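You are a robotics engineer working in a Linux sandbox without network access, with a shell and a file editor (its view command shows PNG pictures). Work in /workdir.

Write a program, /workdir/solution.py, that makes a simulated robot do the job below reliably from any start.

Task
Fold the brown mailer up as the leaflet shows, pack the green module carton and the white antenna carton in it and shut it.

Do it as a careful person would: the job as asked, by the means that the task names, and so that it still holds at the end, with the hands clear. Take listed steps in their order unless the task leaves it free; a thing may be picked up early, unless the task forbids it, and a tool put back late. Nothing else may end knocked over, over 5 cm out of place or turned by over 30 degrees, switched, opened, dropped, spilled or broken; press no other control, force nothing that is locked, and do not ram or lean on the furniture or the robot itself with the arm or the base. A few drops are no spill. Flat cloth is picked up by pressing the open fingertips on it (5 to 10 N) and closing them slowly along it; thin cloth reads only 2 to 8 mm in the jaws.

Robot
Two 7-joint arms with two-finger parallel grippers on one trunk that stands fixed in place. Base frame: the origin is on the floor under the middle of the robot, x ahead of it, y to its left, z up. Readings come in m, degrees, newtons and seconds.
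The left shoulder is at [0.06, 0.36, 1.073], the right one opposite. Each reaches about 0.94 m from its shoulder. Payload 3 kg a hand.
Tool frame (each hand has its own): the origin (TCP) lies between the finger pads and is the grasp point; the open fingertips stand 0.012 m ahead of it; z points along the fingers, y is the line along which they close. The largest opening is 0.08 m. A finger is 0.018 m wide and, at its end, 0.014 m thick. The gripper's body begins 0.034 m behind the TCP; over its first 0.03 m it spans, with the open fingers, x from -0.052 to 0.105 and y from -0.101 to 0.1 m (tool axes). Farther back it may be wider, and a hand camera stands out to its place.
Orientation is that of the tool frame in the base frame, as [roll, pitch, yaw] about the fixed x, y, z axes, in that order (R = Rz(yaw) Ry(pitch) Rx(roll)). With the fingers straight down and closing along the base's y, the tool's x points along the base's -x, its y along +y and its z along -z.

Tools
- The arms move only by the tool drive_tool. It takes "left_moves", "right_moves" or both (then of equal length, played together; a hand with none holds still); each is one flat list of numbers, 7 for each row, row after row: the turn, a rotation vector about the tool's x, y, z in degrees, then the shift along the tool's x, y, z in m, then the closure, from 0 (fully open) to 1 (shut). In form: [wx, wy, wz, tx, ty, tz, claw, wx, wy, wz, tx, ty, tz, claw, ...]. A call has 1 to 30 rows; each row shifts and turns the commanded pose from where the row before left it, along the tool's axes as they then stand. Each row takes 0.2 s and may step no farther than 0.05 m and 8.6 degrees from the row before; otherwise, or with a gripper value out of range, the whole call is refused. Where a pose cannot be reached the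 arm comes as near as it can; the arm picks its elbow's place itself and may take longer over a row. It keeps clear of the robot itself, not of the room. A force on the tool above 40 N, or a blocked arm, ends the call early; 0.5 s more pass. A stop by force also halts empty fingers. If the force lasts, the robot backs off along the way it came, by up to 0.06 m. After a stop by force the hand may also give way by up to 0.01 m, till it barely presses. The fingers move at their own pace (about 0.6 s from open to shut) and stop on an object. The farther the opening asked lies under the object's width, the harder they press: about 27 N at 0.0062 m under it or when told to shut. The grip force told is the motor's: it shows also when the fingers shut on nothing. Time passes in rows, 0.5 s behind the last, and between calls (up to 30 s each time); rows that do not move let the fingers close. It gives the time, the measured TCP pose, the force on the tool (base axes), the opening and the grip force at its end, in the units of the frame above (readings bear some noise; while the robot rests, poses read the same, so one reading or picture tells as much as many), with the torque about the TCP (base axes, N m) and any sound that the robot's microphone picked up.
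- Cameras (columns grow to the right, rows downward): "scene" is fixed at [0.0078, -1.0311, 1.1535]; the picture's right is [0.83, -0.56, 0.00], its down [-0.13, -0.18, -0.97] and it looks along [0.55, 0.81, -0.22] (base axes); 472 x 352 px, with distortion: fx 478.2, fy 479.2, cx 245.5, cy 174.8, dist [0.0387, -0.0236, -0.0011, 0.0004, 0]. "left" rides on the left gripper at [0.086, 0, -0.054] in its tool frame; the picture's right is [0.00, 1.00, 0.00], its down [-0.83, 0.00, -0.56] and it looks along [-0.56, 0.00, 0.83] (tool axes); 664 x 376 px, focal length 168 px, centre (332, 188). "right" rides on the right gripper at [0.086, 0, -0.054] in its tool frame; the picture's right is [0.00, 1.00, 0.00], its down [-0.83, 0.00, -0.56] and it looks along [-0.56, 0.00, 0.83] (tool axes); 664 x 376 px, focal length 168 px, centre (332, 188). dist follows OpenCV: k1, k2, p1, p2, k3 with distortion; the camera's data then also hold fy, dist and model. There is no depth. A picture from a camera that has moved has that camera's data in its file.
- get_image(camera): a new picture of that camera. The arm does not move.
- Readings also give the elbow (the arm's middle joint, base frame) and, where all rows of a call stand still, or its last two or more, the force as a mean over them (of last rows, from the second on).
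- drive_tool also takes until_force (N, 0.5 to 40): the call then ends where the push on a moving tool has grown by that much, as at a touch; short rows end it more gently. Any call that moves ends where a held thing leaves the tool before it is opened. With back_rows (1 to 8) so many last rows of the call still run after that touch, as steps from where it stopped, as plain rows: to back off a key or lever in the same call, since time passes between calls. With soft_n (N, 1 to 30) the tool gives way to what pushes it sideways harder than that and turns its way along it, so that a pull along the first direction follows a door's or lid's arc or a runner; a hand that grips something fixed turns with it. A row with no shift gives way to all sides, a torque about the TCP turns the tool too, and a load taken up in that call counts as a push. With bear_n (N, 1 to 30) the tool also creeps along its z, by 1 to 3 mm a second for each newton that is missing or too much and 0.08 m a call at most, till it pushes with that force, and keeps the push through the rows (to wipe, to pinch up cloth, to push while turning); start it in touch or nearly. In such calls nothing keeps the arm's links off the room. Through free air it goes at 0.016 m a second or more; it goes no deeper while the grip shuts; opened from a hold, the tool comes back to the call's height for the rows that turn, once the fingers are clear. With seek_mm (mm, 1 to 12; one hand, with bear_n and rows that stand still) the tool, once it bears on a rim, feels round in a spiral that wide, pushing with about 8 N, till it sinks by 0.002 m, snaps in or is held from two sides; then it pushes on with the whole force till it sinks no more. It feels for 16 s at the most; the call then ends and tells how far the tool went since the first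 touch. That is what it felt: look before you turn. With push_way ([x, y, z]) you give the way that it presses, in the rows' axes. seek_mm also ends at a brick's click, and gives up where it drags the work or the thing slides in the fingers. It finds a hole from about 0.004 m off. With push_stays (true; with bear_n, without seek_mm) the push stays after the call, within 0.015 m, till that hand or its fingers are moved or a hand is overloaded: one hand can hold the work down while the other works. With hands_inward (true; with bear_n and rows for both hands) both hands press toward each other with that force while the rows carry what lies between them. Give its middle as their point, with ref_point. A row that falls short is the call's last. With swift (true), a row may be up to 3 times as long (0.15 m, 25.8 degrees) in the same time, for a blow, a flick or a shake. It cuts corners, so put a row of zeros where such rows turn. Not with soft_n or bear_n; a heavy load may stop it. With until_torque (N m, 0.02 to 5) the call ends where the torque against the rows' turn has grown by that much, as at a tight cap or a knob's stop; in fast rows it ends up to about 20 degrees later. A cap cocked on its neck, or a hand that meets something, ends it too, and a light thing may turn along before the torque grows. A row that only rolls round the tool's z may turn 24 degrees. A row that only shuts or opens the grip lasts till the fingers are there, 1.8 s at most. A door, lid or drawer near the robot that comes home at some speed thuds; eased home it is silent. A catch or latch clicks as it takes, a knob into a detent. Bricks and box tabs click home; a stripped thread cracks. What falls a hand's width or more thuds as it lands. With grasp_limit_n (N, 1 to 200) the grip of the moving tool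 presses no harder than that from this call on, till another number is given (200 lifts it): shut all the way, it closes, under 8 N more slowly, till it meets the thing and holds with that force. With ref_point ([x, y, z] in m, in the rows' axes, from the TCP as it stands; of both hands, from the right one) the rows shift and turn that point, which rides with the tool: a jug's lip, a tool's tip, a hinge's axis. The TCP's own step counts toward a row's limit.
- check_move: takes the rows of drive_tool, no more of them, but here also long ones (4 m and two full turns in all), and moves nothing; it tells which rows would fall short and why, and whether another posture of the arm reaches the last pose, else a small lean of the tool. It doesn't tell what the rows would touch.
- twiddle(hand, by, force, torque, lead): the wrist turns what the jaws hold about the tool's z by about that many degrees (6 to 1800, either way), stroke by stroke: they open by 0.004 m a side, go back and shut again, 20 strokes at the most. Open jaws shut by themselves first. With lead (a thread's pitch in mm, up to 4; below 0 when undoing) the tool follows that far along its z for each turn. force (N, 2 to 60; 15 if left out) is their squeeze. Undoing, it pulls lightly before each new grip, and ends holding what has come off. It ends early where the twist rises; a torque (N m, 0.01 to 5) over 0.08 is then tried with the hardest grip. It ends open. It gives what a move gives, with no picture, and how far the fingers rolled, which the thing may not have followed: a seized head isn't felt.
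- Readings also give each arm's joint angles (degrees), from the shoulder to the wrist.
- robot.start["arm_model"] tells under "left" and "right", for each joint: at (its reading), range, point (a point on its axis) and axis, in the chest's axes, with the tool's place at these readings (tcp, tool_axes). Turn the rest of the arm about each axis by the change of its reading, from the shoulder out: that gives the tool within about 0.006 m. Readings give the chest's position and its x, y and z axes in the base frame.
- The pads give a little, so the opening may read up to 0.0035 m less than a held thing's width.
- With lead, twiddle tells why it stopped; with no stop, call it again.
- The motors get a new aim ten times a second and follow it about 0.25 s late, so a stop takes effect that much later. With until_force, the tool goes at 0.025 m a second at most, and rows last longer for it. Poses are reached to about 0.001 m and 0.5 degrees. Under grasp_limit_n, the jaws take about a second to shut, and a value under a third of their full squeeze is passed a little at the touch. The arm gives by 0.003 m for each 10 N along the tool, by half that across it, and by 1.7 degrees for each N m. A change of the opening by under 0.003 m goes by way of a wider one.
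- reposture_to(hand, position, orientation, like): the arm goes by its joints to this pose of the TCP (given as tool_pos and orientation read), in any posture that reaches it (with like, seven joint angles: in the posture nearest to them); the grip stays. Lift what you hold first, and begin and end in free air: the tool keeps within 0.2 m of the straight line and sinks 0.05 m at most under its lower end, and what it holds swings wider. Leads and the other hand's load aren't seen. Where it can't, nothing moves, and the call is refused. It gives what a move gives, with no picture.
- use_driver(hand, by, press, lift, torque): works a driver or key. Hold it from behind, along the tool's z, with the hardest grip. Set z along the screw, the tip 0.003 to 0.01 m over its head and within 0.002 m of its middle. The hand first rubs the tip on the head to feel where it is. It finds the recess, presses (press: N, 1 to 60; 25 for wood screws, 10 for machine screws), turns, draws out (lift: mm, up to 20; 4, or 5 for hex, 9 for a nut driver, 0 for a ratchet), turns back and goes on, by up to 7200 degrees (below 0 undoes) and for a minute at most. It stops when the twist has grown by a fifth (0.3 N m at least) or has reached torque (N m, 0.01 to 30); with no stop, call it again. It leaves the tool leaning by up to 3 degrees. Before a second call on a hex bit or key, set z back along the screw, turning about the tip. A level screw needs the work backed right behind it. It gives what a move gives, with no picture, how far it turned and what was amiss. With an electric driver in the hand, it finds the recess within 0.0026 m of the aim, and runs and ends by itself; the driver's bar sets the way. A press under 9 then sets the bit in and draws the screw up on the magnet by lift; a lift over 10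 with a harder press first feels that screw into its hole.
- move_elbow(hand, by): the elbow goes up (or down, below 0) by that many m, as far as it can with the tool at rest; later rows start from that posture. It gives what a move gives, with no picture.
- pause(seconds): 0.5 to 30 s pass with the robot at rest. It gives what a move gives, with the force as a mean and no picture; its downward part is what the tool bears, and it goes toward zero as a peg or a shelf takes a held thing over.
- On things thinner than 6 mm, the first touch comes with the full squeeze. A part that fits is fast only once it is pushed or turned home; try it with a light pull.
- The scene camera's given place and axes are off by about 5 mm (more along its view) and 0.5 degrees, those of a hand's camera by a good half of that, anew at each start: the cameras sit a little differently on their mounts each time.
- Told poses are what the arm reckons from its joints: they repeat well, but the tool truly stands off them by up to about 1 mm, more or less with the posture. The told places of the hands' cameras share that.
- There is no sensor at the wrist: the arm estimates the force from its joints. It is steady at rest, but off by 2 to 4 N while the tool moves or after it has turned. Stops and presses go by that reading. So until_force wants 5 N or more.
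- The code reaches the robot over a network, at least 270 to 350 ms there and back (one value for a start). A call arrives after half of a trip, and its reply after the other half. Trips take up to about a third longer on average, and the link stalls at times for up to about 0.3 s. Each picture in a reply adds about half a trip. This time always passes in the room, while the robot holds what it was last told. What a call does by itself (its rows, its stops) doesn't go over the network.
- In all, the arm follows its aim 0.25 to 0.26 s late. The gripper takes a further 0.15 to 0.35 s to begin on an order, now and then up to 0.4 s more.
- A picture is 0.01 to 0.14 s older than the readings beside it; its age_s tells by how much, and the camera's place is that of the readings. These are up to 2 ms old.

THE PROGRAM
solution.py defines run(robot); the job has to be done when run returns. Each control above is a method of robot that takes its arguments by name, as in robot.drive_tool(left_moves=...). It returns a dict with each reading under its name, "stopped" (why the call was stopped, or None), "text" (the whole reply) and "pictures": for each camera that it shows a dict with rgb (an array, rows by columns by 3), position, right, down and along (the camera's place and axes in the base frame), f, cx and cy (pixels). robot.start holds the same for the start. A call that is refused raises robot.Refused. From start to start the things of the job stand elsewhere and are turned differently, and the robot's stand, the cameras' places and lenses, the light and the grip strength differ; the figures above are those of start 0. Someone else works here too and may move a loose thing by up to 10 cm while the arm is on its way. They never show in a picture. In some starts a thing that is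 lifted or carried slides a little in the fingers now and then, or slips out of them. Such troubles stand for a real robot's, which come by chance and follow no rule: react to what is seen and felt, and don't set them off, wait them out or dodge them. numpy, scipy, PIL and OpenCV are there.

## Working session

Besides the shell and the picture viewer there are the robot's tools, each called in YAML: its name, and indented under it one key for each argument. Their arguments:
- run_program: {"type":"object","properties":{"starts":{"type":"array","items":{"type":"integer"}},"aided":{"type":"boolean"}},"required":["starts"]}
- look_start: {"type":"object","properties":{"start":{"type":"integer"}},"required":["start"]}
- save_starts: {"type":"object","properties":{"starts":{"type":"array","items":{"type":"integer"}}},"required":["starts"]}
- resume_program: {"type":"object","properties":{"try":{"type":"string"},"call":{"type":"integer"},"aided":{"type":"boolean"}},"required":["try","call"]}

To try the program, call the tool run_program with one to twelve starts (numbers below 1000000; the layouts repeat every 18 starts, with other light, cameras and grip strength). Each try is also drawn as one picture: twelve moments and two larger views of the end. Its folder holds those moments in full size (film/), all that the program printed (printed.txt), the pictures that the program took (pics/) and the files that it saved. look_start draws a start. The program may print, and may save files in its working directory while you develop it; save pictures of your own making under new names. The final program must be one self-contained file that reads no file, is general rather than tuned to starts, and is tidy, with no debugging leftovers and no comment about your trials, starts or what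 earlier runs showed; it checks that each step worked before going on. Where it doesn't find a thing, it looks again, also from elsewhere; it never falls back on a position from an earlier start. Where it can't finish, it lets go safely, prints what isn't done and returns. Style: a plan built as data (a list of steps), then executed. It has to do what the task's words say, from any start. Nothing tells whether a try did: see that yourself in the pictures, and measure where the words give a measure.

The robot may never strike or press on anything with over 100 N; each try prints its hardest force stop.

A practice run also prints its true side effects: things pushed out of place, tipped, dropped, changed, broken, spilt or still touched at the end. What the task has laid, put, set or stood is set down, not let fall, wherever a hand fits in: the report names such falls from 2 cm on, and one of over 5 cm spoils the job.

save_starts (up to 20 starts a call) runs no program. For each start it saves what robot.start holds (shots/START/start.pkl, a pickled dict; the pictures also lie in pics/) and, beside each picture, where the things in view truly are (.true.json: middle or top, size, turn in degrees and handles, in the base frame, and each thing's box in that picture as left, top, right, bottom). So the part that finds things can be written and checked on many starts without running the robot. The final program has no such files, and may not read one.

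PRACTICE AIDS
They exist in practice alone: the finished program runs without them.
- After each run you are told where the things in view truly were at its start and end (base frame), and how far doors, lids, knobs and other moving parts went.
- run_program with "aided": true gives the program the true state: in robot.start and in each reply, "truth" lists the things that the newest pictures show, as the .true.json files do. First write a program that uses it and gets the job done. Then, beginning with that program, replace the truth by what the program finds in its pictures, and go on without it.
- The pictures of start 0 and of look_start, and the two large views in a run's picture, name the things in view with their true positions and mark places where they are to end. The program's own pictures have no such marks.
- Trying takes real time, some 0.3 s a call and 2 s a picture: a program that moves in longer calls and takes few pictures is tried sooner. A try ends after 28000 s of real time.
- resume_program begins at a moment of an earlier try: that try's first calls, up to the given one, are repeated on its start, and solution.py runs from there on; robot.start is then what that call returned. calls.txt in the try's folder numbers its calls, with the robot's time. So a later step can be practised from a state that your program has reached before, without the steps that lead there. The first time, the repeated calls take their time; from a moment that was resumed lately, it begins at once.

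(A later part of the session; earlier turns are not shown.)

View /workdir/pics/fin.png

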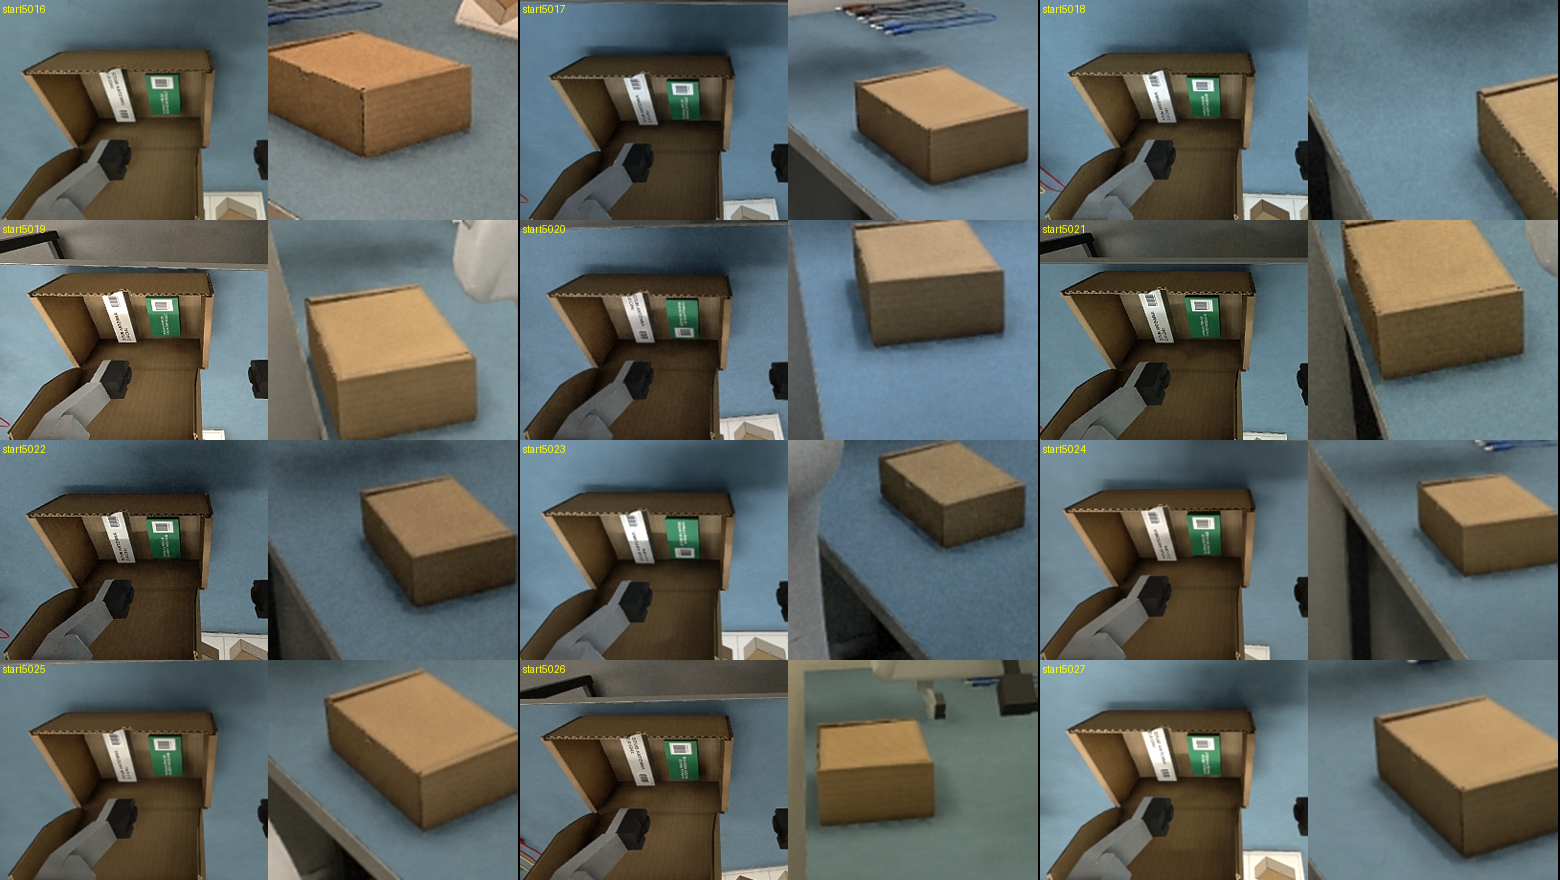

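View /workdir/runs/093_start5018/film.png

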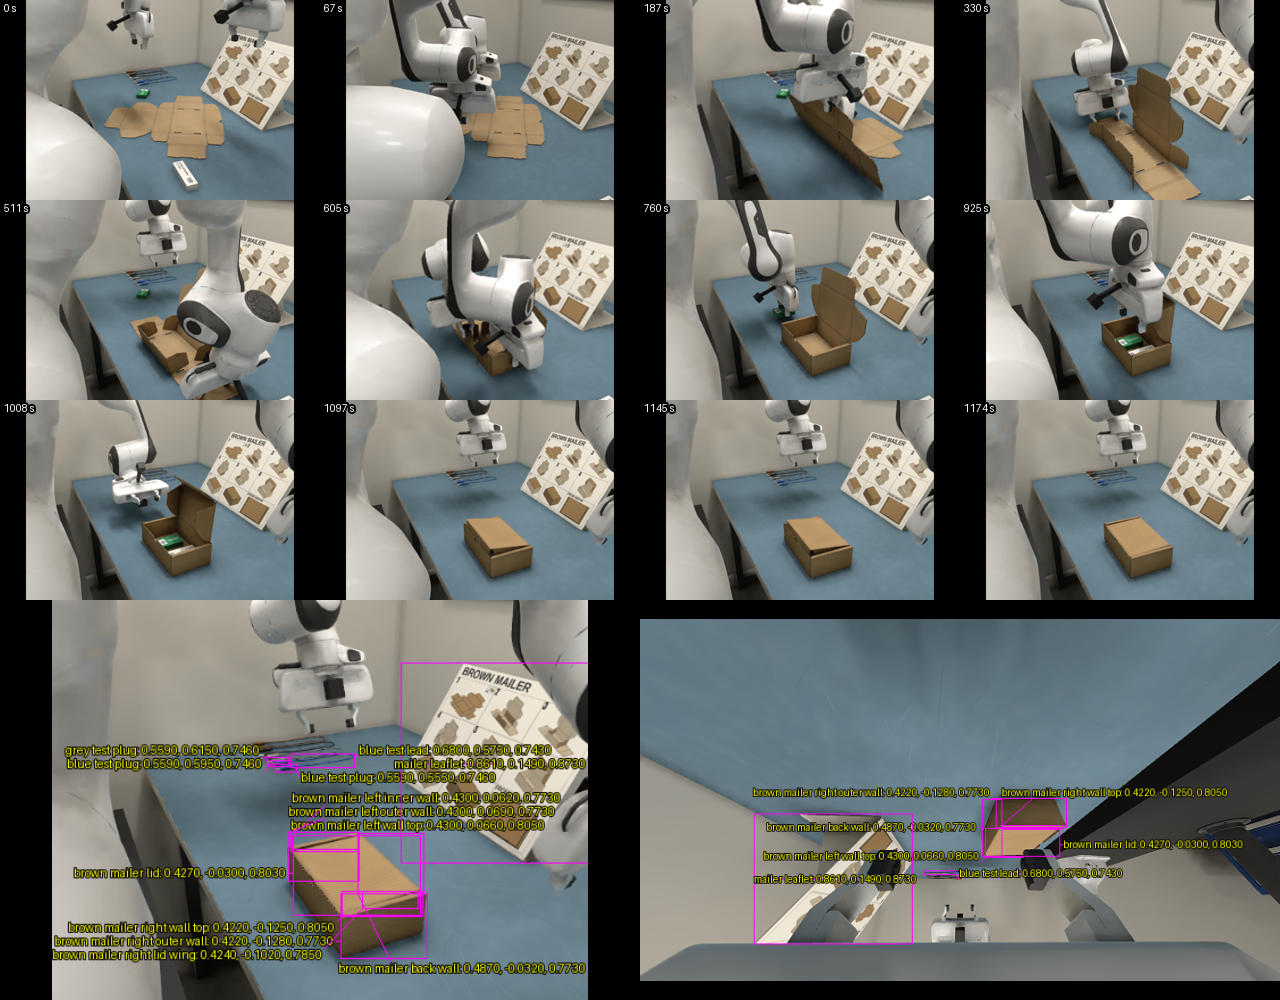

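```bash
cd /workdir && tail -60 runs/093_start5018/calls.txt | cut -c1-220; wc -l src/*.py solution.py
```

```text
480 1056.8 s get_image
481 1057.2 s get_image
482 1057.7 s get_image
483 1059.6 s drive_tool
484 1061.4 s drive_tool
485 1063.4 s drive_tool
486 1064.8 s drive_tool
487 1067.8 s drive_tool
488 1069.4 s drive_tool
489 1076.2 s drive_tool
490 1078.7 s drive_tool
491 1082.0 s drive_tool
492 1084.4 s drive_tool
493 1085.8 s drive_tool
494 1093.2 s drive_tool
495 1095.8 s drive_tool
496 1096.1 s get_image
497 1096.6 s get_image
498 1097.1 s get_image
499 1101.9 s drive_tool
500 1102.2 s get_image
501 1102.6 s get_image
502 1103.1 s get_image
503 1104.9 s drive_tool
504 1108.5 s drive_tool
505 1109.6 s drive_tool
506 1110.6 s drive_tool
507 1112.2 s drive_tool
508 1117.9 s drive_tool
509 1120.0 s reposture_to
510 1120.3 s get_image
511 1120.8 s get_image
512 1121.2 s get_image
513 1126.7 s drive_tool
514 1127.0 s get_image
515 1127.5 s get_image
516 1128.0 s get_image
517 1129.8 s drive_tool
518 1133.5 s drive_tool
519 1134.5 s drive_tool
520 1135.6 s drive_tool
521 1137.2 s drive_tool
522 1142.4 s drive_tool
523 1144.0 s reposture_to
524 1144.3 s get_image
525 1144.8 s get_image
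526 1145.3 s get_image
527 1150.5 s drive_tool
528 1150.9 s get_image
529 1151.3 s get_image
530 1151.8 s get_image
531 1153.6 s drive_tool
532 1157.4 s drive_tool
533 1163.3 s pause
534 1165.5 s drive_tool
535 1170.7 s drive_tool
536 1172.2 s reposture_to
537 1172.5 s get_image
538 1173.0 s get_image
539 1173.4 s get_image
   199 src/10_arms.py
    86 src/20_shape.py
   236 src/30_eyes.py
    48 src/40_card.py
   824 src/50_job.py
    65 src/90_run.py
  1458 solution.py
  2916 total
```

```bash
cd /workdir && cat src/50_job.py | sed -n 1,330p
```

```text
REST = (560, -300, TABLE + 170, 90, 0, -20, 80)
REST_POSTURE = (3, 8, 0, 136, 31, 41, -112)
OUTLOOKS = [(590, -190, TABLE + 150, 145, 0, 0, 80), (430, -230, TABLE + 250, 0, 0, 0, 80)]
SIDE_OUTLOOKS = [(450, -330, TABLE + 220, 0, 0, 0, 80), (600, -330, TABLE + 190, 90, 0, 0, 80)]
LEEWAY = (25, 40, 8)
# From this bend on, the fingers fit under a wall.
RAISED = 24
# Cartons go this far from the middle; leaning by this much, the hand's wide body clears the side wall.
BERTH, LEAN = 33, 12
FRONT_FLAP = Flap((58, -FLOOR_V), (0, -1), WALL)
BACK_FLAP = Flap((0, FLOOR_V), (0, 1), WALL)
SIDE_FLAP = Flap((FLOOR_U, 0), (1, 0), SIDE)
# Where parts of the hands come down near the table while they fold, in the box frame.
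HANDS_ROOM = np.array([(u, v, 0)
                       for v, far in ((-250, 90), (-180, 90), (-110, 290), (-15, 385), (15, 385), (100, 250))
                       for u in span(-far, far, 20)])


def shoulder(hand):
    return vec(60, -360 * hand)


def under_side(hand, angle, curl=0.0):
    """The way point at which the fingertips carry a side wall, whose inner half is bent by the curl."""
    ridge = vec(FLOOR_U + RIM * cos(angle), 0, CARD / 2 + RIM * sin(angle))
    spot = outside(ridge, vec(1, 0, 0), vec(0, 0, 1), angle + curl, np.interp(angle, [5, 20, 45], [63, 56, 48]))
    lean = np.interp(angle, [5, 20, 50, 90], [24, 38, 38, 12])
    return mirrored(hand, touching(spot, np.interp(angle, [35, 70], [90, 0]), lean, 0))


class Job:
    """What is known about the things on the table, and the steps that work on them."""

    def __init__(self, robot):
        self.robot = robot
        self.arms = Arms(robot)
        self.cameras = {name: Camera(2 if name == "scene" else 1) for name in CAMERAS}
        self.box = self.work = self.room = None
        self.bends = {name: 0.0 for name in PANELS}
        self.cartons = {}
        self.holds = {}
        self.carried = {}
        self.free_half = LEFT

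    # Looking.

    def look(self, *names):
        return [View(self.robot.get_image(camera=name)["pictures"][name], self.cameras[name])
                for name in names or CAMERAS]

    def look_round(self, outlooks):
        """Pictures of the whole table, taken by both hands from several sides."""
        views = []
        for way in outlooks:
            self.arms.move({hand: [mirrored_base(hand, way)] for hand in HANDS})
            views += self.look("left", "right")
        self.rest(LEFT, RIGHT)
        return views + self.look()

    def locate(self, *doubtful):
        """Look where the mailer is and how it is bent; tells how far it has moved."""
        pose, bends = follow(self.look(), self.box.pose, self.bends, doubtful)
        moved = np.linalg.norm([*(pose - self.box.pose)[:2], 2 * wrap(pose[2] - self.box.heading)])
        if self.holds and moved > 35:
            raise Trouble("the mailer is not seen where the hand holds it")
        self.box, self.bends = Frame(*pose), bends
        return moved

    def off_place(self, x, y, heading):
        """Whether the mailer is farther than this from the work place."""
        return np.any(np.abs(self.box.pose - self.work.pose)[:2] > (x, y)) or abs(wrap(self.box.heading)) > heading

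    def expect(self, name, likely, least):
        """Check by sight that a crease is bent far enough."""
        self.bends[name] = likely
        self.locate(name)
        if self.bends[name] < least:
            raise Trouble(f"the panel stands at {self.bends[name]:.0f} degrees")

    # Moves in the box frame.

    def go(self, hand, *ways, step=40.0):
        self.go_both({hand: ways}, step)

    def go_both(self, paths, step=40.0):
        self.arms.move({hand: [self.box.to_base(vec(*way)) for way in ways] for hand, ways in paths.items()}, step)

    def aim(self, hand):
        return self.box.to_local(self.arms.aim[hand])

    def felt(self, hand):
        return self.box.to_local(self.arms.felt(hand))

    def approach(self, ways):
        """Go to way points beside the mailer and follow it, should it have been moved meanwhile."""
        for _ in range(2):
            self.go_both({hand: [way] for hand, way in ways.items()})
            if self.holds or self.locate() < 8:
                return
            if self.off_place(*LEEWAY):
                break
        raise Trouble("the mailer does not stay in its place")

    def hop(self, hand, way, height=110.0):
        """Go up, across and down to a way point."""
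        up, over = self.aim(hand), vec(*way)
        over[2] = max(over[2] + 14, height)
        if up[2] < height:
            self.go(hand, raised(up, height - up[2]))
        self.approach({hand: over})
        self.go(hand, raised(way, 14), raised(way, 4), way)
        self.arms.settle(hand)

    def shift(self, hand, u=0.0, v=0.0, z=0.0, step=40.0):
        self.go(hand, self.aim(hand) + [u, v, z, 0, 0, 0, 0], step=step)

    def grip(self, hand, gap):
        self.arms.move({hand: [np.r_[self.arms.aim[hand][:6], gap]]})
        return self.arms.felt(hand)[6]

    def seize(self, hand, width, what):
        if not -3.5 < self.grip(hand, 0) - width < 3 or self.arms.felt(hand)[6] < 1:
            raise Trouble(f"the {what} is not in the jaws")

    def let_go(self, hand, gap=60.0, back=45.0):
        self.grip(hand, gap)
        way = self.arms.aim[hand].copy()
        way[:3] -= back * tool_axes(way)[:, 2]
        self.arms.move({hand: [way]}, 15)
        self.holds.pop(hand, None)

    def gate(self, hand, way):
        """The way point by which a hand passes the upright lid on its way in or out."""
        return np.r_[210 * hand, np.clip(way[1], -62, -20), 110, way[3:5], 0, way[6]]

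    def rest(self, *hands):
        """Take hands off the mailer and out to their own sides, from where their cameras see the work."""
        paths = {}
        for hand in hands:
            if self.holds.get(hand) == "flat":
                self.shift(hand, z=15, step=6)
            elif hand in self.holds:
                self.let_go(hand, 80 if self.holds[hand] == "edge" else 46)
            self.holds.pop(hand, None)
            up, way = self.arms.aim[hand].copy(), mirrored_base(hand, REST)
            if np.abs(up - way).max() > 1:
                up[2] = max(up[2], TABLE + 110)
                local = self.box and self.box.to_local(up)
                inside = self.bends["back"] > 60 and local[0] * hand < 180 and local[1] < 30
                paths[hand] = [up, self.box.to_base(self.gate(hand, local)) if inside else up, way]
        if paths:
            self.arms.move(paths)
        for hand in paths:
            self.arms.reposture(hand, paths[hand][-1], REST_POSTURE)

    def recover(self, doubtful, holder_first):
        """Set down what is carried, let go of the mailer, draw back and look again."""
        if self.box is None:
            return
        for hand, grasp in list(self.carried.items()):
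            if self.arms.felt(hand)[6] > 12:
                self.shift(hand, z=max(100 - self.aim(hand)[2], 0), step=15)
                self.arms.move({hand: [raised(grasp, 95)]}, 20)
                self.set_down(hand, self.box.to_local(grasp))
            self.carried.pop(hand, None)
        for hand in sorted(HANDS, key=lambda hand: hand in self.holds, reverse=holder_first):
            if np.hypot(*self.aim(hand)[:2]) < 260 and hand not in self.holds:
                gap = self.arms.aim[hand][6]
                self.let_go(hand, 30 if self.grip(hand, gap) > gap + 1 else gap)
            self.rest(hand)
        self.locate(*doubtful)
        if self.off_place(*LEEWAY) and self.bends["front"] > 66 and self.bends["lid"] < 15:
            self.draw_mailer(self.work)

    def withdraw(self):
        """Where drawing back fails: open each hand, lift it above the lid and take it out to its side."""
        for hand in (*HANDS, *HANDS):
            with suppress(Trouble, self.robot.Refused):
                self.grip(hand, min(self.arms.felt(hand)[6] + 20, 80))
                up = self.arms.aim[hand].copy()
                up[2] = TABLE + 270
                self.arms.move({hand: [up, raised(mirrored_base(hand, REST), 100)]}, 20)
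        self.holds.clear()
        self.carried.clear()

    # Holding the mailer.

    def press(self, hand, u, v, yaw, lean_u, lean_v, depth, gap=0.0):
        """Hold the blank down with the fingertips."""
        way = touching((vec(u, v, CARD), vec(0, 0, 1)), yaw, lean_u, lean_v) + [0, 0, 0, 0, 0, 0, gap]
        self.hop(hand, raised(way, 8), 50)
        self.holds[hand] = "flat"
        self.go(hand, raised(way, -depth), step=2)

    def hold_flat(self, hand):
        """Press the side wall, while it still lies flat, on the table."""
        if self.holds.get(hand) != "flat":
            self.rest(hand)
            self.press(hand, 190 * hand, 0, 90 * hand, 22 * hand, 0, depth=8, gap=66)
        self.rest(-hand)

    def hold_wall(self, hand, wall):
        """Pinch the front wall, which sets it upright, or the finished side wall, and bear on it."""
        way, width, short = {"front wall": ((50, -FLOOR_V, 45, 90, 30, 0, 30), CARD, 8),
                             "side wall": ((95, -38, 47, 0, 0, -8, 30), RIDGE + CARD, 0)}[wall]
        if self.holds.get(hand) != wall:
            self.rest(LEFT, RIGHT)
            self.go(hand, self.gate(hand, mirrored(hand, way)))
            self.hop(hand, mirrored(hand, way) + [0, -short, 0, 0, 0, 0, 30], 85)
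            self.holds[hand] = wall
            self.go(hand, mirrored(hand, way), step=4)
            self.seize(hand, width, wall)
            self.shift(hand, z=-5, step=2)

    def draw_mailer(self, goal):
        """Move a mailer whose walls stand to another place."""
        hand = RIGHT if self.box.pose[1] + goal.pose[1] < 0 else LEFT
        self.hold_wall(hand, "side wall" if self.bends["inner", hand] == 90 else "front wall")
        held, first = raised(self.aim(hand), 6), (*self.box.pose[:2], wrap(self.box.heading))
        self.arms.move({hand: [Frame(*pose).to_base(held) for pose in blend(first, goal.pose)]})
        self.box = goal
        self.rest(hand)
        self.locate()

    # Handling the cartons.

    def open_table(self):
        """The cells on which a carton can lie outside the mailer."""
        return (self.room > 0) & np.any(np.abs(self.box.local(GRID)[..., :2]) > (FLOOR_U, FLOOR_V), -1)

    def find_carton(self, colour):
        """Look for a carton from where the hands rest and, till it is plainly seen, from other places."""
        best = spot_carton(self.look(), colour, self.open_table())
        for hand in sorted(HANDS, key=lambda hand: hand * self.cartons[colour][1]):
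            for way in (mirrored_base(hand, way) for way in SIDE_OUTLOOKS):
                if best.clarity < PLAIN:
                    self.arms.move({hand: [way]})
                    below = self.open_table() & (distances(GRID, way[None]) < 240)
                    best = max(best, spot_carton(self.look(HANDS[hand]), colour, below), key=lambda seen: seen.clarity)
            self.rest(hand)
        return best

    def pick(self, colour, pose):
        """Take a carton up by its long sides; tells with which hand."""
        hand, width = RIGHT if pose[1] < 0 else LEFT, CARTONS[colour][1]

        def grasping(x, y, heading):
            away = vec(x, y) - shoulder(hand)
            lean = -away / np.linalg.norm(away) * np.clip((np.linalg.norm(away) - 750) / 4, 0, 24)
            return vec(x, y, TABLE + 6, wrap(heading, 50 * hand, 180), *lean, width + 22)

        self.arms.move({hand: [raised(grasping(*pose), 100)]})
        for _ in range(3):
            self.arms.move({hand: [raised(grasping(*pose), 40)]}, 25)
            before = pose
            clarity, pose = spot_carton(self.look(HANDS[hand]), colour, distances(GRID, before[None]) < 35)
            if clarity < PLAIN - 0.05:
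                raise Trouble(f"the {colour} carton is not under the hand")
            if np.linalg.norm(pose[:2] - before[:2]) < 6 and abs(wrap(pose[2] - before[2], 0, 180)) < 8:
                break
        else:
            raise Trouble(f"the {colour} carton does not stay in its place")
        grasp = grasping(*pose)
        grasp[3] = wrap(grasp[3], self.arms.aim[hand][3], 180)
        self.arms.settle(hand)
        self.arms.move({hand: [raised(grasp, 20), grasp]}, 7)
        self.seize(hand, width, f"{colour} carton")
        self.carried[hand] = np.r_[grasp[:6], 0]
        self.shift(hand, z=18, step=9)
        return hand

    def touch_down(self, hand, place):
        """Come down to a way point, but only till the hand bears on something."""
        self.go(hand, raised(place, 36), raised(place, 24), step=15)
        self.arms.settle(hand)
        for height in (16, 10, 5, 1, -1.5):
            self.go(hand, raised(place, height), step=2)
            if self.felt(hand)[2] - self.aim(hand)[2] > 2:
                break

    def set_down(self, hand, place):
        """Lower the carried carton till it stands, open the jaws and rise."""
        self.touch_down(hand, place)
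        width = self.felt(hand)[6]
        self.grip(hand, width + 12)
        del self.carried[hand]
        self.shift(hand, z=100, step=15)
        if width < 12:
            raise Trouble("the carton has slipped out of the jaws")

    def drag(self, top):
        """Draw a packed carton away from the side wall with the edge of one pad on its top."""
        hand, gap = RIGHT if top[0] > 0 else LEFT, 50
        way = mirrored(hand, (abs(top[0]) + 5 - gap / 2, top[1], top[2] - 1 - gap / 2 * sin(LEAN), 0, -LEAN, 0, gap))
        self.go(hand, mirrored(hand, (280, 0, 115, 0, 0, 0, gap)), raised(way, 90))
        self.touch_down(hand, way)
        self.shift(hand, u=BERTH * hand - top[0], step=5)
        self.shift(hand, z=100, step=15)
        self.leave(hand)

    def leave(self, hand):
        """Go out to the side, past the lid's spread wing, and rest."""
        self.shift(hand, u=280 * hand - self.aim(hand)[0])
        self.rest(hand)

    def look_inside(self, colour, hand):
        """The middle of a carton's top in the mailer, or None if it is not seen there."""
        length, width, height = CARTONS[colour]
        floor = np.stack(np.meshgrid(span(-84, 84, CELL), span(-52, 56, CELL), [CARD + height]), -1)[:, :, 0]
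        self.go(hand, (20 * hand, 0, 115, 0, 0, 0, 80))
        top = floor[carton_among(*self.look(HANDS[hand]), self.box.point(floor), colour)]
        self.leave(hand)
        return top.mean(0) if len(top) * CELL ** 2 > 0.3 * length * width else None

    def put_in(self, colour, pose):
        """Carry a carton round the wing and over the side wall into the mailer's free half; tells with which hand."""
        u, v, _ = self.box.local(vec(*pose[:2], TABLE))
        if abs(u) < 205 and abs(v) < 100:
            self.draw_mailer(Frame(self.work.pose[0], 115 * np.sign(u), 0))
        hand, width = self.pick(colour, pose), CARTONS[colour][1]
        place = mirrored(self.free_half, (BERTH, 3, CARD + 6 + width / 2 * sin(LEAN), 0, -LEAN, 0, 0))
        self.shift(hand, u=hand * max(290 - hand * self.aim(hand)[0], 0), z=6, step=20)
        self.go(hand, mirrored(hand, (290, 0, 30, 0, 0, 0, 0)), step=20)
        self.approach({hand: mirrored(hand, (230, 0, 30, 0, 0, 0, 0))})
        self.go(hand, mirrored(hand, (200, 0, 88, 0, 0, 0, 0)), raised(place, 76), step=20)
        self.set_down(hand, place)
        return hand

    # The steps.
```

```bash
cd /workdir && cat src/50_job.py | sed -n '331,$p'; cat src/90_run.py
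```

```text
    def survey(self):
        """Find the blank and the cartons, learn the cameras' mounts from the blank and choose a work place."""
        self.rest(LEFT, RIGHT)
        for outlooks in (OUTLOOKS, OUTLOOKS + SIDE_OUTLOOKS):
            for camera in self.cameras.values():
                camera.mount = np.zeros(6)
            views = self.look_round(outlooks)
            pose = fit(views, MAILER, search(views[2:], self.bends, vec(560, 0, 0), 288, 180), self.bends)[0]
            pose, _, share = fit(views, MAILER, pose, self.bends, cameras=list(self.cameras.values()))
            sightings = {colour: spot_carton(views, colour) for colour in CARTONS}
            if share > 0.6 and all(sighting.clarity > GLIMPSED for sighting in sightings.values()):
                break
        else:
            raise Trouble("the mailer or a carton is not seen")
        self.box = Frame(*pose)
        self.cartons = {colour: sighting.pose for colour, sighting in sightings.items()}
        self.room = room_on_table(views[:-1], [(MAILER, pose), *zip(CARTON_SHAPES.values(), self.cartons.values())])
        behind = GRID[(self.room == 0) & (GRID[..., 0] > 600)]
        places = np.c_[np.arange(470, 410, -5) + BLANK_MIDDLE, np.zeros(12)]
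        roomy = np.r_[distances(places[:-1], behind) > BLANK_RADIUS + 12, True]
        self.work = Frame(places[roomy][0, 0] - BLANK_MIDDLE, 0, 0)

    def slide_path(self, heading):
        """Frames that take the blank's middle to the work place and then turn it to the heading."""
        first, last = (frame.point((0, BLANK_MIDDLE, 0))[:2] for frame in (self.box, self.work))
        keys = (*first, wrap(self.box.heading)), (*last, wrap(self.box.heading)), (*last, heading)
        poses = blend(*np.array(keys) * [1, 1, 2.5], step=9) / [1, 1, 2.5]
        return [Frame(x - BLANK_MIDDLE * cos(a), y - BLANK_MIDDLE * sin(a), a) for x, y, a in poses]

    def clear_room(self):
        """Set cartons aside that lie where the blank or the hands have to pass."""
        frames = self.slide_path(0) if self.bends["front"] < 10 else [self.box]
        swept = [MAILER.spots(frame.pose, self.bends)[0][::4] for frame in frames]
        busy = np.vstack([*swept, frames[-1].point(HANDS_ROOM)])
        self.rest(LEFT, RIGHT)
        views = self.look()
        for colour in CARTONS:
            clarity, pose = spot_carton(views, colour, self.open_table())
            if clarity < PLAIN and distances(pose if clarity > GLIMPSED else self.cartons[colour], busy) < 58:
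                clarity, pose = self.find_carton(colour)
            if clarity < PLAIN:
                continue
            self.cartons[colour] = pose
            if distances(pose, busy) > 58:
                continue
            others = np.array([other for name, other in self.cartons.items() if name != colour])
            reach = np.linalg.norm(GRID[..., :2] - shoulder(RIGHT if pose[1] < 0 else LEFT), axis=-1)
            spare = np.min([distances(GRID, busy) - 60, self.room - 56, distances(GRID, others) - 120,
                            740 - reach, reach - 330], 0)
            merit = np.minimum(spare, 15) - np.linalg.norm(GRID[..., :2] - pose[:2], axis=-1) / 30
            x, y, _ = GRID[np.unravel_index(merit.argmax(), merit.shape)]
            hand = self.pick(colour, pose)
            place = vec(x, y, TABLE + 6, 0, 0, 0, 0)
            self.arms.move({hand: [raised(place, 18)]}, 20)
            self.set_down(hand, self.box.to_local(place))
            self.cartons[colour] = vec(x, y, 0)
            self.rest(hand)

    def slide(self, height):
        """Move the blank with a fingertip in either notch between ear and wing; tells if they got there."""
        heading, before = wrap(self.box.heading), self.box.origin
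        # The blank lags a few degrees behind the fingers.
        side, goal = (1, -np.clip(heading, -3.5, 3.5)) if abs(heading) < 100 else (-1, 86 * np.sign(heading))
        wide, loose = ({hand: mirrored(side * hand, (u, v, height, 90, 0, 0, 0)) for hand in HANDS}
                       for u, v in ((146, 139), (136, 137)))
        self.approach({hand: raised(wide[hand], 60) for hand in HANDS})
        if np.linalg.norm(self.box.origin - before) > 15:
            raise Trouble("the blank has been moved")
        self.go_both({hand: [raised(wide[hand], 16), raised(wide[hand], 5)] for hand in HANDS})
        for hand in HANDS:
            self.arms.settle(hand)
        frames, arrived = self.slide_path(goal), True
        try:
            self.go_both({hand: [wide[hand], loose[hand]] for hand in HANDS}, 2)
            self.arms.move({hand: [frame.to_base(loose[hand]) for frame in frames] for hand in HANDS})
        except Trouble:
            arrived = False
        self.box = min(frames, key=lambda frame: sum(
            np.linalg.norm((frame.to_base(loose[hand]) - self.arms.aim[hand])[:3]) for hand in HANDS))
        self.go_both({hand: [raised(loose[hand], 1), raised(wide[hand], 12), raised(wide[hand], 40)]
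                      for hand in HANDS}, 8)
        self.rest(LEFT, RIGHT)
        self.locate()
        return arrived

    def square_up(self):
        """Slide the blank to the work place; fingertips that catch on the table go higher the next time."""
        height = CARD / 2
        for _ in range(7):
            if not self.off_place(14, 25, 5):
                return
            height = np.clip(height + (-0.3 if self.slide(height) else 0.4), 0.8, 2.4)
        raise Trouble("the blank does not follow the fingers")

    def lift_edge(self, hand, flap, hold):
        """Lift a flat flap by friction on its edge, so that it stays a little off the table."""
        length = flap.length

        def corner(r, z):
            return flap.way(r + 9, z + 0.3, -2)

        def stuck():
            return ((self.felt(hand) - self.aim(hand))[:2]) @ flap.outward

        self.hop(hand, corner(length - 29, 9), 60)
        self.go(hand, corner(length - 29, 0.5), step=1.2)
        table = self.felt(hand)[2] - CARD + 0.2
        self.holds[hand] = "flat"
        self.press(-hand, *hold, depth=10)
        del self.holds[hand]
        self.go(hand, corner(length - 29, 8), corner(length + 7, 8), corner(length + 7, 3), step=8)
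        z, slack = table + 1.0, 2.0
        self.go(hand, corner(length + 7, z), step=0.8)
        for r in np.arange(length + 5, length - 12, -1.2):
            z = max(z + 0.6 * (table + 0.6 - self.felt(hand)[2]), table - 0.3)
            self.go(hand, corner(r, z), step=1.5)
            slack = min(slack, stuck())
            if stuck() - slack > 2:
                break
        else:
            raise Trouble("the flap's edge was not felt")
        offset = r + stuck() - slack - length
        angles = np.r_[0, span(0, 52, 5)]
        radii = length - np.interp(angles, [0, 10, 30, 50], [6, 7.5, 6.5, 4.5])
        arc = [corner(offset + r * cos(a), z + r * sin(a)) for a, r in zip(angles, radii)]
        away = np.r_[flap.outward, 0, 0, 0, 0, 0]
        brace = self.aim(-hand) + 4 * away
        self.go_both({hand: arc, -hand: [brace] * len(arc)})
        lifted = stuck() - slack > 1.8
        self.go_both({hand: [arc[-1] + 5 * away, arc[-1] + 0.7 * length * away],
                      -hand: [brace + raised(-3 * away, 2)] * 2}, 8)
        if not lifted:
            raise Trouble("the flap's edge slipped off the fingers")

    def raise_front(self):
        """Get the open jaws round the front wall's edge, shut them and turn the wall upright."""
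        flap, gap, depth, hold = FRONT_FLAP, 36.0, 20.0, (66, 20, 180, -14, 29)

        def round_edge(at, lean):
            r = flap.length * cos(at) + CARD / 2 * sin(at) - depth * sin(lean) - gap / 2 * cos(lean)
            z = CARD / 2 * (1 - cos(at)) + flap.length * sin(at) - depth * cos(lean) + gap / 2 * sin(lean)
            return flap.way(r, z, lean, 90, gap)

        if self.bends["front"] >= 19:
            self.hold_flat(LEFT)
            self.locate("back", "front")
        if self.bends["back"] >= RAISED:
            return
        if self.bends["front"] < 19:
            self.lift_edge(RIGHT, flap, hold)
        first = max(self.bends["front"], 25)
        angle = max(first + 20, 62)
        leans = min(27, 100 - angle), 90 - angle
        self.hop(RIGHT, round_edge(first, leans[0]) + np.r_[20 * flap.outward, 0, 0, 0, 0, 0])
        ends = first, angle - 15
        self.go(RIGHT, *[round_edge(a, np.interp(a, ends, leans)) for a in span(*ends)], step=4)
        self.seize(RIGHT, CARD, "front wall")
        self.holds[RIGHT] = "edge"
        self.rest(LEFT)
        start, crease = self.aim(RIGHT), np.r_[flap.crease, CARD / 2]
        self.go(RIGHT, *[np.r_[crease + turn(-a, 0, 0) @ (start[:3] - crease), start[3:5], start[5] + a, 0]
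                         for a in span(0, 90 - angle)], step=8)

    def raise_back(self):
        """Hold the back wall down and turn the floor up by the pinched front wall, to break their crease."""
        held = self.aim(RIGHT)
        hold = vec(-60, FLOOR_V + 32, CARD + 6, 180, -21, 21, 0)

        def tilted(angle):
            return held + [0, 2 * FLOOR_V * (1 - cos(angle)), 2 * FLOOR_V * sin(angle), 0, 0, 0, 0]

        if self.bends["back"] >= RAISED:
            return
        self.hop(LEFT, raised(hold, 8), 70)
        self.go(LEFT, raised(hold, -9), step=2)
        self.go(RIGHT, *map(tilted, span(0, 88)), step=8)
        self.go(RIGHT, *map(tilted, span(88, 42)), step=12)
        self.go(LEFT, raised(hold, 15), step=6)
        self.go(LEFT, hold + [-140, 0, 60, 0, 0, 0, 0])
        self.rest(LEFT)
        self.go(RIGHT, *map(tilted, span(42, 9)), step=12)
        for angle in (6, 3, 0.5):
            if self.felt(RIGHT)[2] - self.aim(RIGHT)[2] < 4:
                self.go(RIGHT, tilted(angle), step=2)
        self.hold_flat(LEFT)
        self.bends["front"] = 50
        self.expect("back", 35, RAISED)

    def fold_back_wall(self):
        """Bend the back wall far over and hold it there, so that it springs back to upright."""
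        def pushing(angle, radius, u, lean_u, lean_v):
            return touching(BACK_FLAP.behind(angle, radius, u), -90, lean_u, lean_v)

        def sweep(*keys, step):
            self.go(RIGHT, *[pushing(*key) for key in blend(*keys)], step=step)

        self.hold_flat(LEFT)
        self.hop(RIGHT, pushing(18, 135, 165, 55, 0), 130)
        sweep((18, 135, 165, 55, 0), (18, 135, 110, 55, 0), (35, 138, 110, 60, 0), (70, 145, 108, 58, 20),
              (125, 140, 106, 50, 28), (125, 130, 70, 35, 32), (125, 55, 30, 20, 32), step=12)
        sweep((125, 55, 30, 20, 32), (157, 55, 30, 20, 28), step=3)
        self.robot.pause(seconds=12)
        sweep((157, 55, 30, 20, 28), (125, 55, 30, 20, 32), (105, 130, 70, 35, 32), (100, 140, 106, 50, 28),
              (70, 145, 108, 58, 20), (70, 145, 190, 58, 20), step=12)
        self.rest(RIGHT)
        self.bends.update({("back ear", side): -20 for side in HANDS})
        self.expect("back", 91, 80)

    def fold_front_wall(self):
        """Bend the front wall far over and hold it there, so that it springs back to upright."""
        def pushing(angle):
            early = np.interp(angle, [70, 135], [1, 0])
            return touching(FRONT_FLAP.behind(angle, 55, -28), 45 * early, -6 * early, -12 - 15 * early)

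        self.hold_flat(LEFT)
        between = (80, -100, 120, 50, -15, -5, 0)
        self.go(RIGHT, between)
        self.hop(RIGHT, pushing(35))
        self.go(RIGHT, *map(pushing, span(35, 135)), step=5)
        self.go(RIGHT, *map(pushing, span(135, 157)), step=3)
        self.robot.pause(seconds=12)
        self.go(RIGHT, *map(pushing, span(157, 70, 10)), step=10)
        self.go(RIGHT, raised(pushing(70), 50), between)
        self.rest(RIGHT)
        self.bends.update({("front ear", side): -20 for side in HANDS})
        self.expect("front", 91, 80)

    def fold_back_ear(self, hand):
        """Push the ear round against the back wall, from where it springs back to square."""
        def pushing(angle, radius, z, *stance):
            spot = outside(vec(EAR_U, FLOOR_V, z), vec(1, 0, 0), vec(0, -1, 0), angle, radius)
            return mirrored(hand, touching(spot, *stance))

        # The push bends the back wall forward; easing off once lets it spring back before the wrist passes the wing.
        keys = [(-48, 58, 36, 108, 40, 12), (0, 49, 36, 84, 42, -4), (42, 49, 36, 76, 42, -4), (5, 52, 36, 72, 42, -4),
                (45, 50, 35, 60, 40, -4), (70, 47, 32, 40, 33, -3), (88, 47, 30, 6, 14, -4), (104, 47, 30, 0, -2, -5),
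                (140, 45, 30, 0, -4, -10), (185, 45, 30, 0, -4, -10)]
        path = [pushing(*key) for key in blend(*keys)]
        self.hold_flat(-hand)
        self.go(hand, path[0] + mirrored(hand, (50, 0, 20, 0, 0, 0, 0)), path[0])
        self.go(hand, *path, step=8)
        self.robot.pause(seconds=1)
        self.go(hand, *[pushing(*key) for key in blend(keys[-1], keys[-2], (70, 58, 30, 0, 0, -3), step=10)])
        self.square_ear(hand, "back ear")
        self.rest(hand)
        self.locate("back")

    def fold_front_ear(self, hand):
        """Push the ear round against the front wall, from where it springs back to square."""
        def pushing(angle, radius, z, *stance):
            spot = outside(vec(EAR_U, -FLOOR_V, z), vec(1, 0, 0), vec(0, 1, 0), angle, radius)
            return mirrored(hand, touching(spot, *stance))

        keys = [(-48, 48, 9, 0, 18, 0), (0, 60, 9, 0, 18, -3), (35, 54, 9, 0, 18, 0), (70, 46, 22, 0, 8, 4),
                (100, 42, 24, 0, 0, 4), (150, 42, 24, 0, 0, 4), (185, 42, 24, 0, 0, 4)]
        path = [pushing(*key) for key in blend(*keys, step=8)]
        self.hold_flat(-hand)
        self.hop(hand, path[0])
        self.go(hand, *path, step=8)
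        self.robot.pause(seconds=1)
        self.go(hand, *[pushing(*key) for key in blend(keys[-1], keys[-3], (70, 50, 30, 0, 0, 4), step=10)])
        self.square_ear(hand, "front ear")
        self.rest(hand)
        self.locate("front")

    def square_ear(self, hand, ear):
        """Pinch an ear from above, which shows that it is folded and leaves it square."""
        v, lean = {"back ear": (21, -12), "front ear": (-21, 0)}[ear]
        way = mirrored(hand, (EAR_U, v, 35, 0, 0, lean, 50))
        self.shift(hand, z=max(85 - self.aim(hand)[2], 0))
        self.go(hand, way + [0, 50 * sin(lean), 50, 0, 0, 0, 0])
        self.go(hand, way, step=12)
        self.seize(hand, CARD, ear)
        self.let_go(hand, 40, 50)
        self.bends[ear, hand] = 90

    def lift_side(self, hand):
        """Tilt the box by its front wall to get a finger under a flat side wall, and break that wall's crease."""
        def tilted(angle):
            tilt = turn(-angle, 0, 0)
            return np.r_[rear + tilt @ (held[:3] - rear), stance(tilt @ box_axes(held)), 0]

        if self.bends["outer", hand] >= RAISED:
            return
        self.hold_wall(-hand, "front wall")
        held, rear = raised(self.aim(-hand), 5), vec(0, FLOOR_V, 0)
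        self.hop(hand, under_side(hand, 5.5) + [20 * hand, 0, 0, 0, 0, 0, 0])
        self.go(-hand, *map(tilted, span(0, 25)), step=8)
        self.go(hand, under_side(hand, 5.5), step=4)
        self.go(-hand, *map(tilted, span(25, 3)), step=8)
        self.go(-hand, held, raised(held, -5), step=2)
        self.go(hand, *[under_side(hand, *key) for key in blend([5.5], [85], [28])], step=12)
        self.shift(hand, u=30 * hand)
        self.rest(hand)
        self.bends["front"] = 90
        self.expect(("outer", hand), 38, RAISED)

    def straighten_back(self, hand):
        """Push the back wall, which the ears have bent backward, upright again."""
        def pushing(angle):
            return mirrored(hand, touching(BACK_FLAP.behind(angle, 135, 120), 90, 55, 12))

        self.hold_wall(-hand, "front wall")
        self.go(hand, pushing(52) + mirrored(hand, (70, 0, 0, 0, 0, 0, 0)), pushing(52))
        self.go(hand, *map(pushing, span(52, 89)), pushing(75), step=8)
        self.shift(hand, u=70 * hand)
        self.rest(hand)
        self.expect("back", 88, 76)

    def lock_side(self, hand):
        """Roll a side wall over the ears and seat its tabs; only when they are locked does it stay upright."""
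        if self.bends["outer", hand] < 78:
            self.hold_wall(-hand, "front wall")
            self.roll_side(hand)
            self.seat_tabs(hand)
        self.rest(LEFT, RIGHT)
        self.bends.update({(name, hand): 90 for name in ("outer", "ridge", "inner")}, front=90, back=90)
        self.bends["lid"] = self.bends["lid"] or 1
        self.locate()

    def roll_side(self, hand):
        """Raise a side wall and, with the jaws astride it, bend its inner half down into the box."""
        def straddling(pad_u, z, clear=1.5):
            gap = FLOOR_U + CARD / 2 + clear - pad_u
            return mirrored(hand, (pad_u + gap / 2, 0, z, 0, 0, 0, gap))

        curl = self.bends["ridge", hand] + self.bends["inner", hand]
        if curl > 40:
            self.raise_curled_side(hand)
        else:
            self.raise_side(hand, curl)
            keys = (74, 84, 24), (77, 66, 27), (77, 64, 27), (56, 62, 6)
            self.go(hand, *[straddling(*key) for key in keys], step=5)
        self.bends.update({("outer", hand): 52, ("ridge", hand): 55, ("inner", hand): 20})
        self.go(hand, straddling(54, 50, 4), straddling(60, 38), straddling(70, 28), straddling(77, 25), step=5)
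        self.bends["inner", hand] = 50

    def raise_side(self, hand, curl):
        """Push a side wall upright with the fingertips and break the crease at its top."""
        path = [under_side(hand, angle, curl) for angle in span(self.bends["outer", hand] - 12, 90)]
        self.hop(hand, path[0] + [20 * hand, 0, 0, 0, 0, 0, 0])
        self.go(hand, *path, step=12)
        self.go(hand, mirrored(hand, (90, 0, 108, 0, 5, 0, 0)), mirrored(hand, (78, 0, 96, 0, 0, 0, 0)), step=5)

    def raise_curled_side(self, hand):
        """Take a side wall that has sprung open again between the jaws and push it upright."""
        def forking(angle, lean, gap, back=0):
            tip = SIDE_FLAP.behind(angle, 53)[0] + gap / 2 * vec(-cos(lean), 0, sin(lean))
            return mirrored(hand, (*(tip + back * vec(sin(lean), 0, cos(lean))), 0, lean, 0, gap))

        first = min(self.bends["outer", hand], 52) - 7
        self.hop(hand, forking(first, 42, 80, 50))
        keys = (first, 42, 80), (85, 42, 80), (85, 42, 52), (85, 0, 50)
        self.go(hand, *[forking(*key) for key in blend(*keys)], step=5)

    def seat_tabs(self, hand):
        """Squeeze the rolled wall while rising, to ease its tabs over the floor; press it down with the palm."""
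        def astride(z, gap):
            return mirrored(hand, (95 - max(gap - 13, 0) / 2, 0, z, 0, 0, 0, gap))

        def press(gap):
            self.grip(hand, gap)
            self.go(hand, astride(26, gap), step=4)
            for z in (14, 12, 10, 8):
                if self.arms.load(hand) < 28:
                    self.go(hand, *[astride(z, gap)] * 3, step=1.5)

        before = self.arms.clicks
        self.shift(-hand, z=3)
        for _ in range(5):
            with suppress(Trouble):
                self.go(hand, astride(25, 25), step=4)
                self.go(hand, astride(25, 13), astride(26, 3), astride(30, 3), step=1.2)
            for gap in (8, 11.5) if 6 < self.felt(hand)[6] < 12.5 else ():
                with suppress(Trouble):
                    press(gap)
            if self.arms.clicks > before:
                break
        self.shift(hand, z=13, step=4)
        self.let_go(hand, 30, 60)
        if self.arms.clicks == before:
            raise Trouble("the tabs have not clicked home")

    def pack(self, colour):
        """Put a carton in, unless it is there, and see that it lies clear of where the wings come down."""
        clarity, pose = self.find_carton(colour)
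        top = self.look_inside(colour, self.free_half) if clarity < PLAIN else None
        if top is None and clarity > GLIMPSED:
            top = self.look_inside(colour, self.put_in(colour, pose))
        for _ in range(3):
            if top is not None and abs(top[0]) + CARTONS[colour][1] / 2 > 70:
                self.drag(top)
                self.locate()
                top = self.look_inside(colour, self.free_half)
        if top is None:
            raise Trouble(f"the {colour} carton is not seen in the mailer")
        if self.off_place(*LEEWAY):
            self.draw_mailer(self.work)
        self.free_half = RIGHT if top[0] < 0 else LEFT

    def lid_hinge(self):
        return vec(0, FLOOR_V + WALL * cos(self.bends["back"]), CARD / 2 + WALL * sin(self.bends["back"]))

    def on_lid(self, hand, u, along, inward, axes, gap):
        """A way point given in the lid's own frame, in which the lid stands upright at v = 0."""
        lid, hinge = turn(self.bends["back"] + self.bends["lid"] - 90, 0, 0), self.lid_hinge()
        return mirrored(hand, np.r_[hinge + lid @ vec(u, -inward, along), stance(lid @ axes), gap])

    def fold_tuck(self, hand):
        """Pinch the tuck flap from the side and turn it about its crease."""
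        def pinching(angle, u=64, gap=0):
            axes = turn(angle, 0, 0) @ box_axes(vec(0, 0, 0, -90, 80, 0, 0))
            return self.on_lid(hand, u, LID + 38 * cos(angle), 38 * sin(angle), axes, gap)

        self.hold_wall(-hand, "side wall")
        first = self.bends["tuck"]
        self.go(hand, pinching(first, 200, 60), pinching(first, 100, 60))
        self.go(hand, pinching(first, gap=60), step=10)
        self.seize(hand, CARD, "tuck flap")
        self.go(hand, *map(pinching, span(first, 108)))
        self.go(hand, *map(pinching, span(108, 66, 8)))
        self.let_go(hand, 50, 120)
        self.rest(hand)
        self.expect("tuck", 56, 35)

    def fold_wing(self, hand):
        """Push the wing round with one finger and squeeze it against the lid."""
        axes = box_axes(vec(0, 0, 0, -90, 80, 0, 0))

        def pushing(angle, radius, gap):
            point, normal = outside(vec(WING_U, 0), vec(1, 0), vec(0, 1), angle, radius)
            u, inward = point + 7 * abs(normal[1]) * normal
            return self.on_lid(hand, u, 62, inward - 7 - gap / 2, axes, gap)

        self.hold_wall(-hand, "side wall")
        keys = [(-30, 52, 60), (10, 46, 60), (40, 46, 60), (90, 42, 60), (135, 40, 60)]
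        path = [pushing(*key) for key in blend(*keys)]
        self.go(hand, path[0] + mirrored(hand, (70, 0, 10, 0, 0, 0, 0)), path[0])
        self.go(hand, *path, step=6)
        squeeze = (55, 44), (52, 28), (51, 16), (51, 10)
        self.go(hand, *[self.on_lid(hand, u, 62, 2, axes, gap) for u, gap in squeeze], step=2)
        self.robot.pause(seconds=2)
        self.grip(hand, 80)
        self.go(hand, pushing(100, 66, 80), step=8)
        self.shift(hand, u=120 * hand, step=15)
        self.rest(LEFT, RIGHT)
        in_line = mirrored(hand, (WING_U - 10, -52, 150, 0, 0, 0, 80))
        self.go(hand, self.gate(hand, in_line), in_line)
        self.expect(("wing", hand), 92, 70)
        self.bends["wing", hand] = 90
        self.rest(hand)

    def shut_lid(self):
        """Cradle the corner of lid and tuck in the open jaws and turn it down till the tuck is in."""

        def cradling(lid, tuck, gap=70.0, on_tuck=42.0):
            on_lid = np.sqrt(gap ** 2 - (on_tuck * sin(tuck)) ** 2) - on_tuck * cos(tuck)
            up, forward, hinge = vec(0, 0, 1), vec(0, -1, 0), vec(0, FLOOR_V + 1, CARD / 2 + WALL)
            corner = hinge + LID * (cos(lid) * up + sin(lid) * forward)
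            front, _ = outside(corner, up, forward, lid + tuck, on_tuck)
            across = outside(hinge, up, forward, lid, LID - on_lid)[0] - front
            lean = min(np.degrees(np.arctan2(-across[2], across[1])), np.interp(tuck, [25, 70], [35, 56]))
            return np.r_[front + gap / 2 * vec(0, cos(lean), -sin(lean)), 90, 0, lean, gap]

        if self.bends["lid"] > 76:
            return
        hold = vec(-93.5, -10, RIM + 9, 90, -85, 0, 50)
        self.hop(LEFT, hold + [-60, 0, 6, 0, 0, 0, 0])
        self.go(LEFT, raised(hold, 6), step=15)
        self.holds[LEFT] = "flat"
        self.go(LEFT, raised(hold, -3), step=1.5)
        lid, tuck = self.bends["lid"], self.bends["tuck"]
        # The lid leads, so that its spring keeps the tuck from sliding under the finger; at 48 degrees
        # the tuck's edge still swings clear over the front wall.
        keys = [(lid - 4, tuck - 22), (lid, tuck), (lid + 11, tuck + 10), (min(lid + 22, 64), 90),
                (min(lid + 26, 48), 100), (min(lid + 30, 48), 110), (69, 110)]
        self.hop(RIGHT, cradling(*keys[0]), 270)
        self.go(RIGHT, *[cradling(*key) for key in blend(*keys)], step=6)
        self.go(RIGHT, (0, -29, self.aim(RIGHT)[2] + 3, 90, 0, 0, 80), (0, -29, RIM + 1, 90, 0, 0, 80), step=2)
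        self.go(LEFT, raised(hold, 8), hold + [-90, 0, 30, 0, 0, 0, 0], step=15)
        self.rest(LEFT, RIGHT)
        self.bends["tuck"] = 90
        self.expect("lid", 85, 76)

    def press_lid(self):
        """Press the lid's front edge down till it is level with the walls."""
        self.hop(RIGHT, (0, -42, RIM + 18, 0, 0, 0, 70))
        self.go(RIGHT, (0, -42, RIM - 4, 0, 0, 0, 70), step=1.5)
        self.robot.pause(seconds=5)
        self.shift(RIGHT, z=20, step=3)
        self.rest(RIGHT)
        self.expect("lid", 90, 85)


# After trouble in a step, its panels are looked at anew and the plan goes back by so many steps.
Step = namedtuple("Step", "name action arguments panels back", defaults=((), (), 0))

PLAN = [
    Step("find the things", Job.survey),
    Step("make room", Job.clear_room),
    Step("lay the blank square", Job.square_up, back=1),
    Step("keep the room clear", Job.clear_room),
    Step("raise the front wall", Job.raise_front, (), ["front"], back=3),
    Step("raise the back wall", Job.raise_back, (), ["back", "front"], back=1),
    Step("fold the back wall", Job.fold_back_wall, (), ["back"]),
    Step("fold the front wall", Job.fold_front_wall, (), ["front"]),
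    Step("fold the right back ear", Job.fold_back_ear, [RIGHT], ["back", ("back ear", RIGHT)]),
    Step("fold the right front ear", Job.fold_front_ear, [RIGHT], ["front", ("front ear", RIGHT)]),
    Step("fold the left back ear", Job.fold_back_ear, [LEFT], ["back", ("back ear", LEFT)]),
    Step("fold the left front ear", Job.fold_front_ear, [LEFT], ["front", ("front ear", LEFT)]),
    Step("keep the room clear", Job.clear_room),
    Step("lift the right side wall", Job.lift_side, [RIGHT], [("outer", RIGHT)]),
    Step("set the back wall upright", Job.straighten_back, [RIGHT], ["back"]),
    Step("lock the right side wall", Job.lock_side, [RIGHT], [("outer", RIGHT), ("ridge", RIGHT)], back=2),
    Step("lift the left side wall", Job.lift_side, [LEFT], [("outer", LEFT)]),
    Step("lock the left side wall", Job.lock_side, [LEFT], [("outer", LEFT), ("ridge", LEFT)], back=1),
    Step("pack the green module carton", Job.pack, ["green"]),
    Step("pack the white antenna carton", Job.pack, ["white"]),
    Step("fold the tuck flap", Job.fold_tuck, [RIGHT], ["tuck"]),
    Step("fold the right wing", Job.fold_wing, [RIGHT], [("wing", RIGHT)]),
    Step("fold the left wing", Job.fold_wing, [LEFT], [("wing", LEFT)]),
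    Step("shut the lid", Job.shut_lid, (), ["lid", "tuck"]),
    Step("press the lid home", Job.press_lid, (), ["lid", "tuck"], back=1),
]
ATTEMPTS = 5


def draw_back(job, panels):
    """Get the hands clear after trouble; tells whether the work can go on."""
    for attempt in range(5):
        if attempt == 4:
            job.withdraw()
        try:
            job.recover(panels, holder_first=attempt % 2 == 1)
            return True
        except (Trouble, job.robot.Refused) as trouble:
            print(f"Trouble in drawing back: {trouble}")
    return False


def run(robot):
    job = Job(robot)
    failures = [0] * len(PLAN)
    index = 0
    while index < len(PLAN) and max(failures) < ATTEMPTS:
        step = PLAN[index]
        try:
            step.action(job, *step.arguments)
            index += 1
        except (Trouble, robot.Refused) as trouble:
            print(f"Trouble in '{step.name}': {trouble}")
            failures[index] += 1
            index -= step.back
            if not draw_back(job, step.panels):
                break
    if index < len(PLAN):
        print("Not done: " + "; ".join(step.name for step in PLAN[index:]))
    else:
        print("The mailer is folded, packed and shut.")
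```

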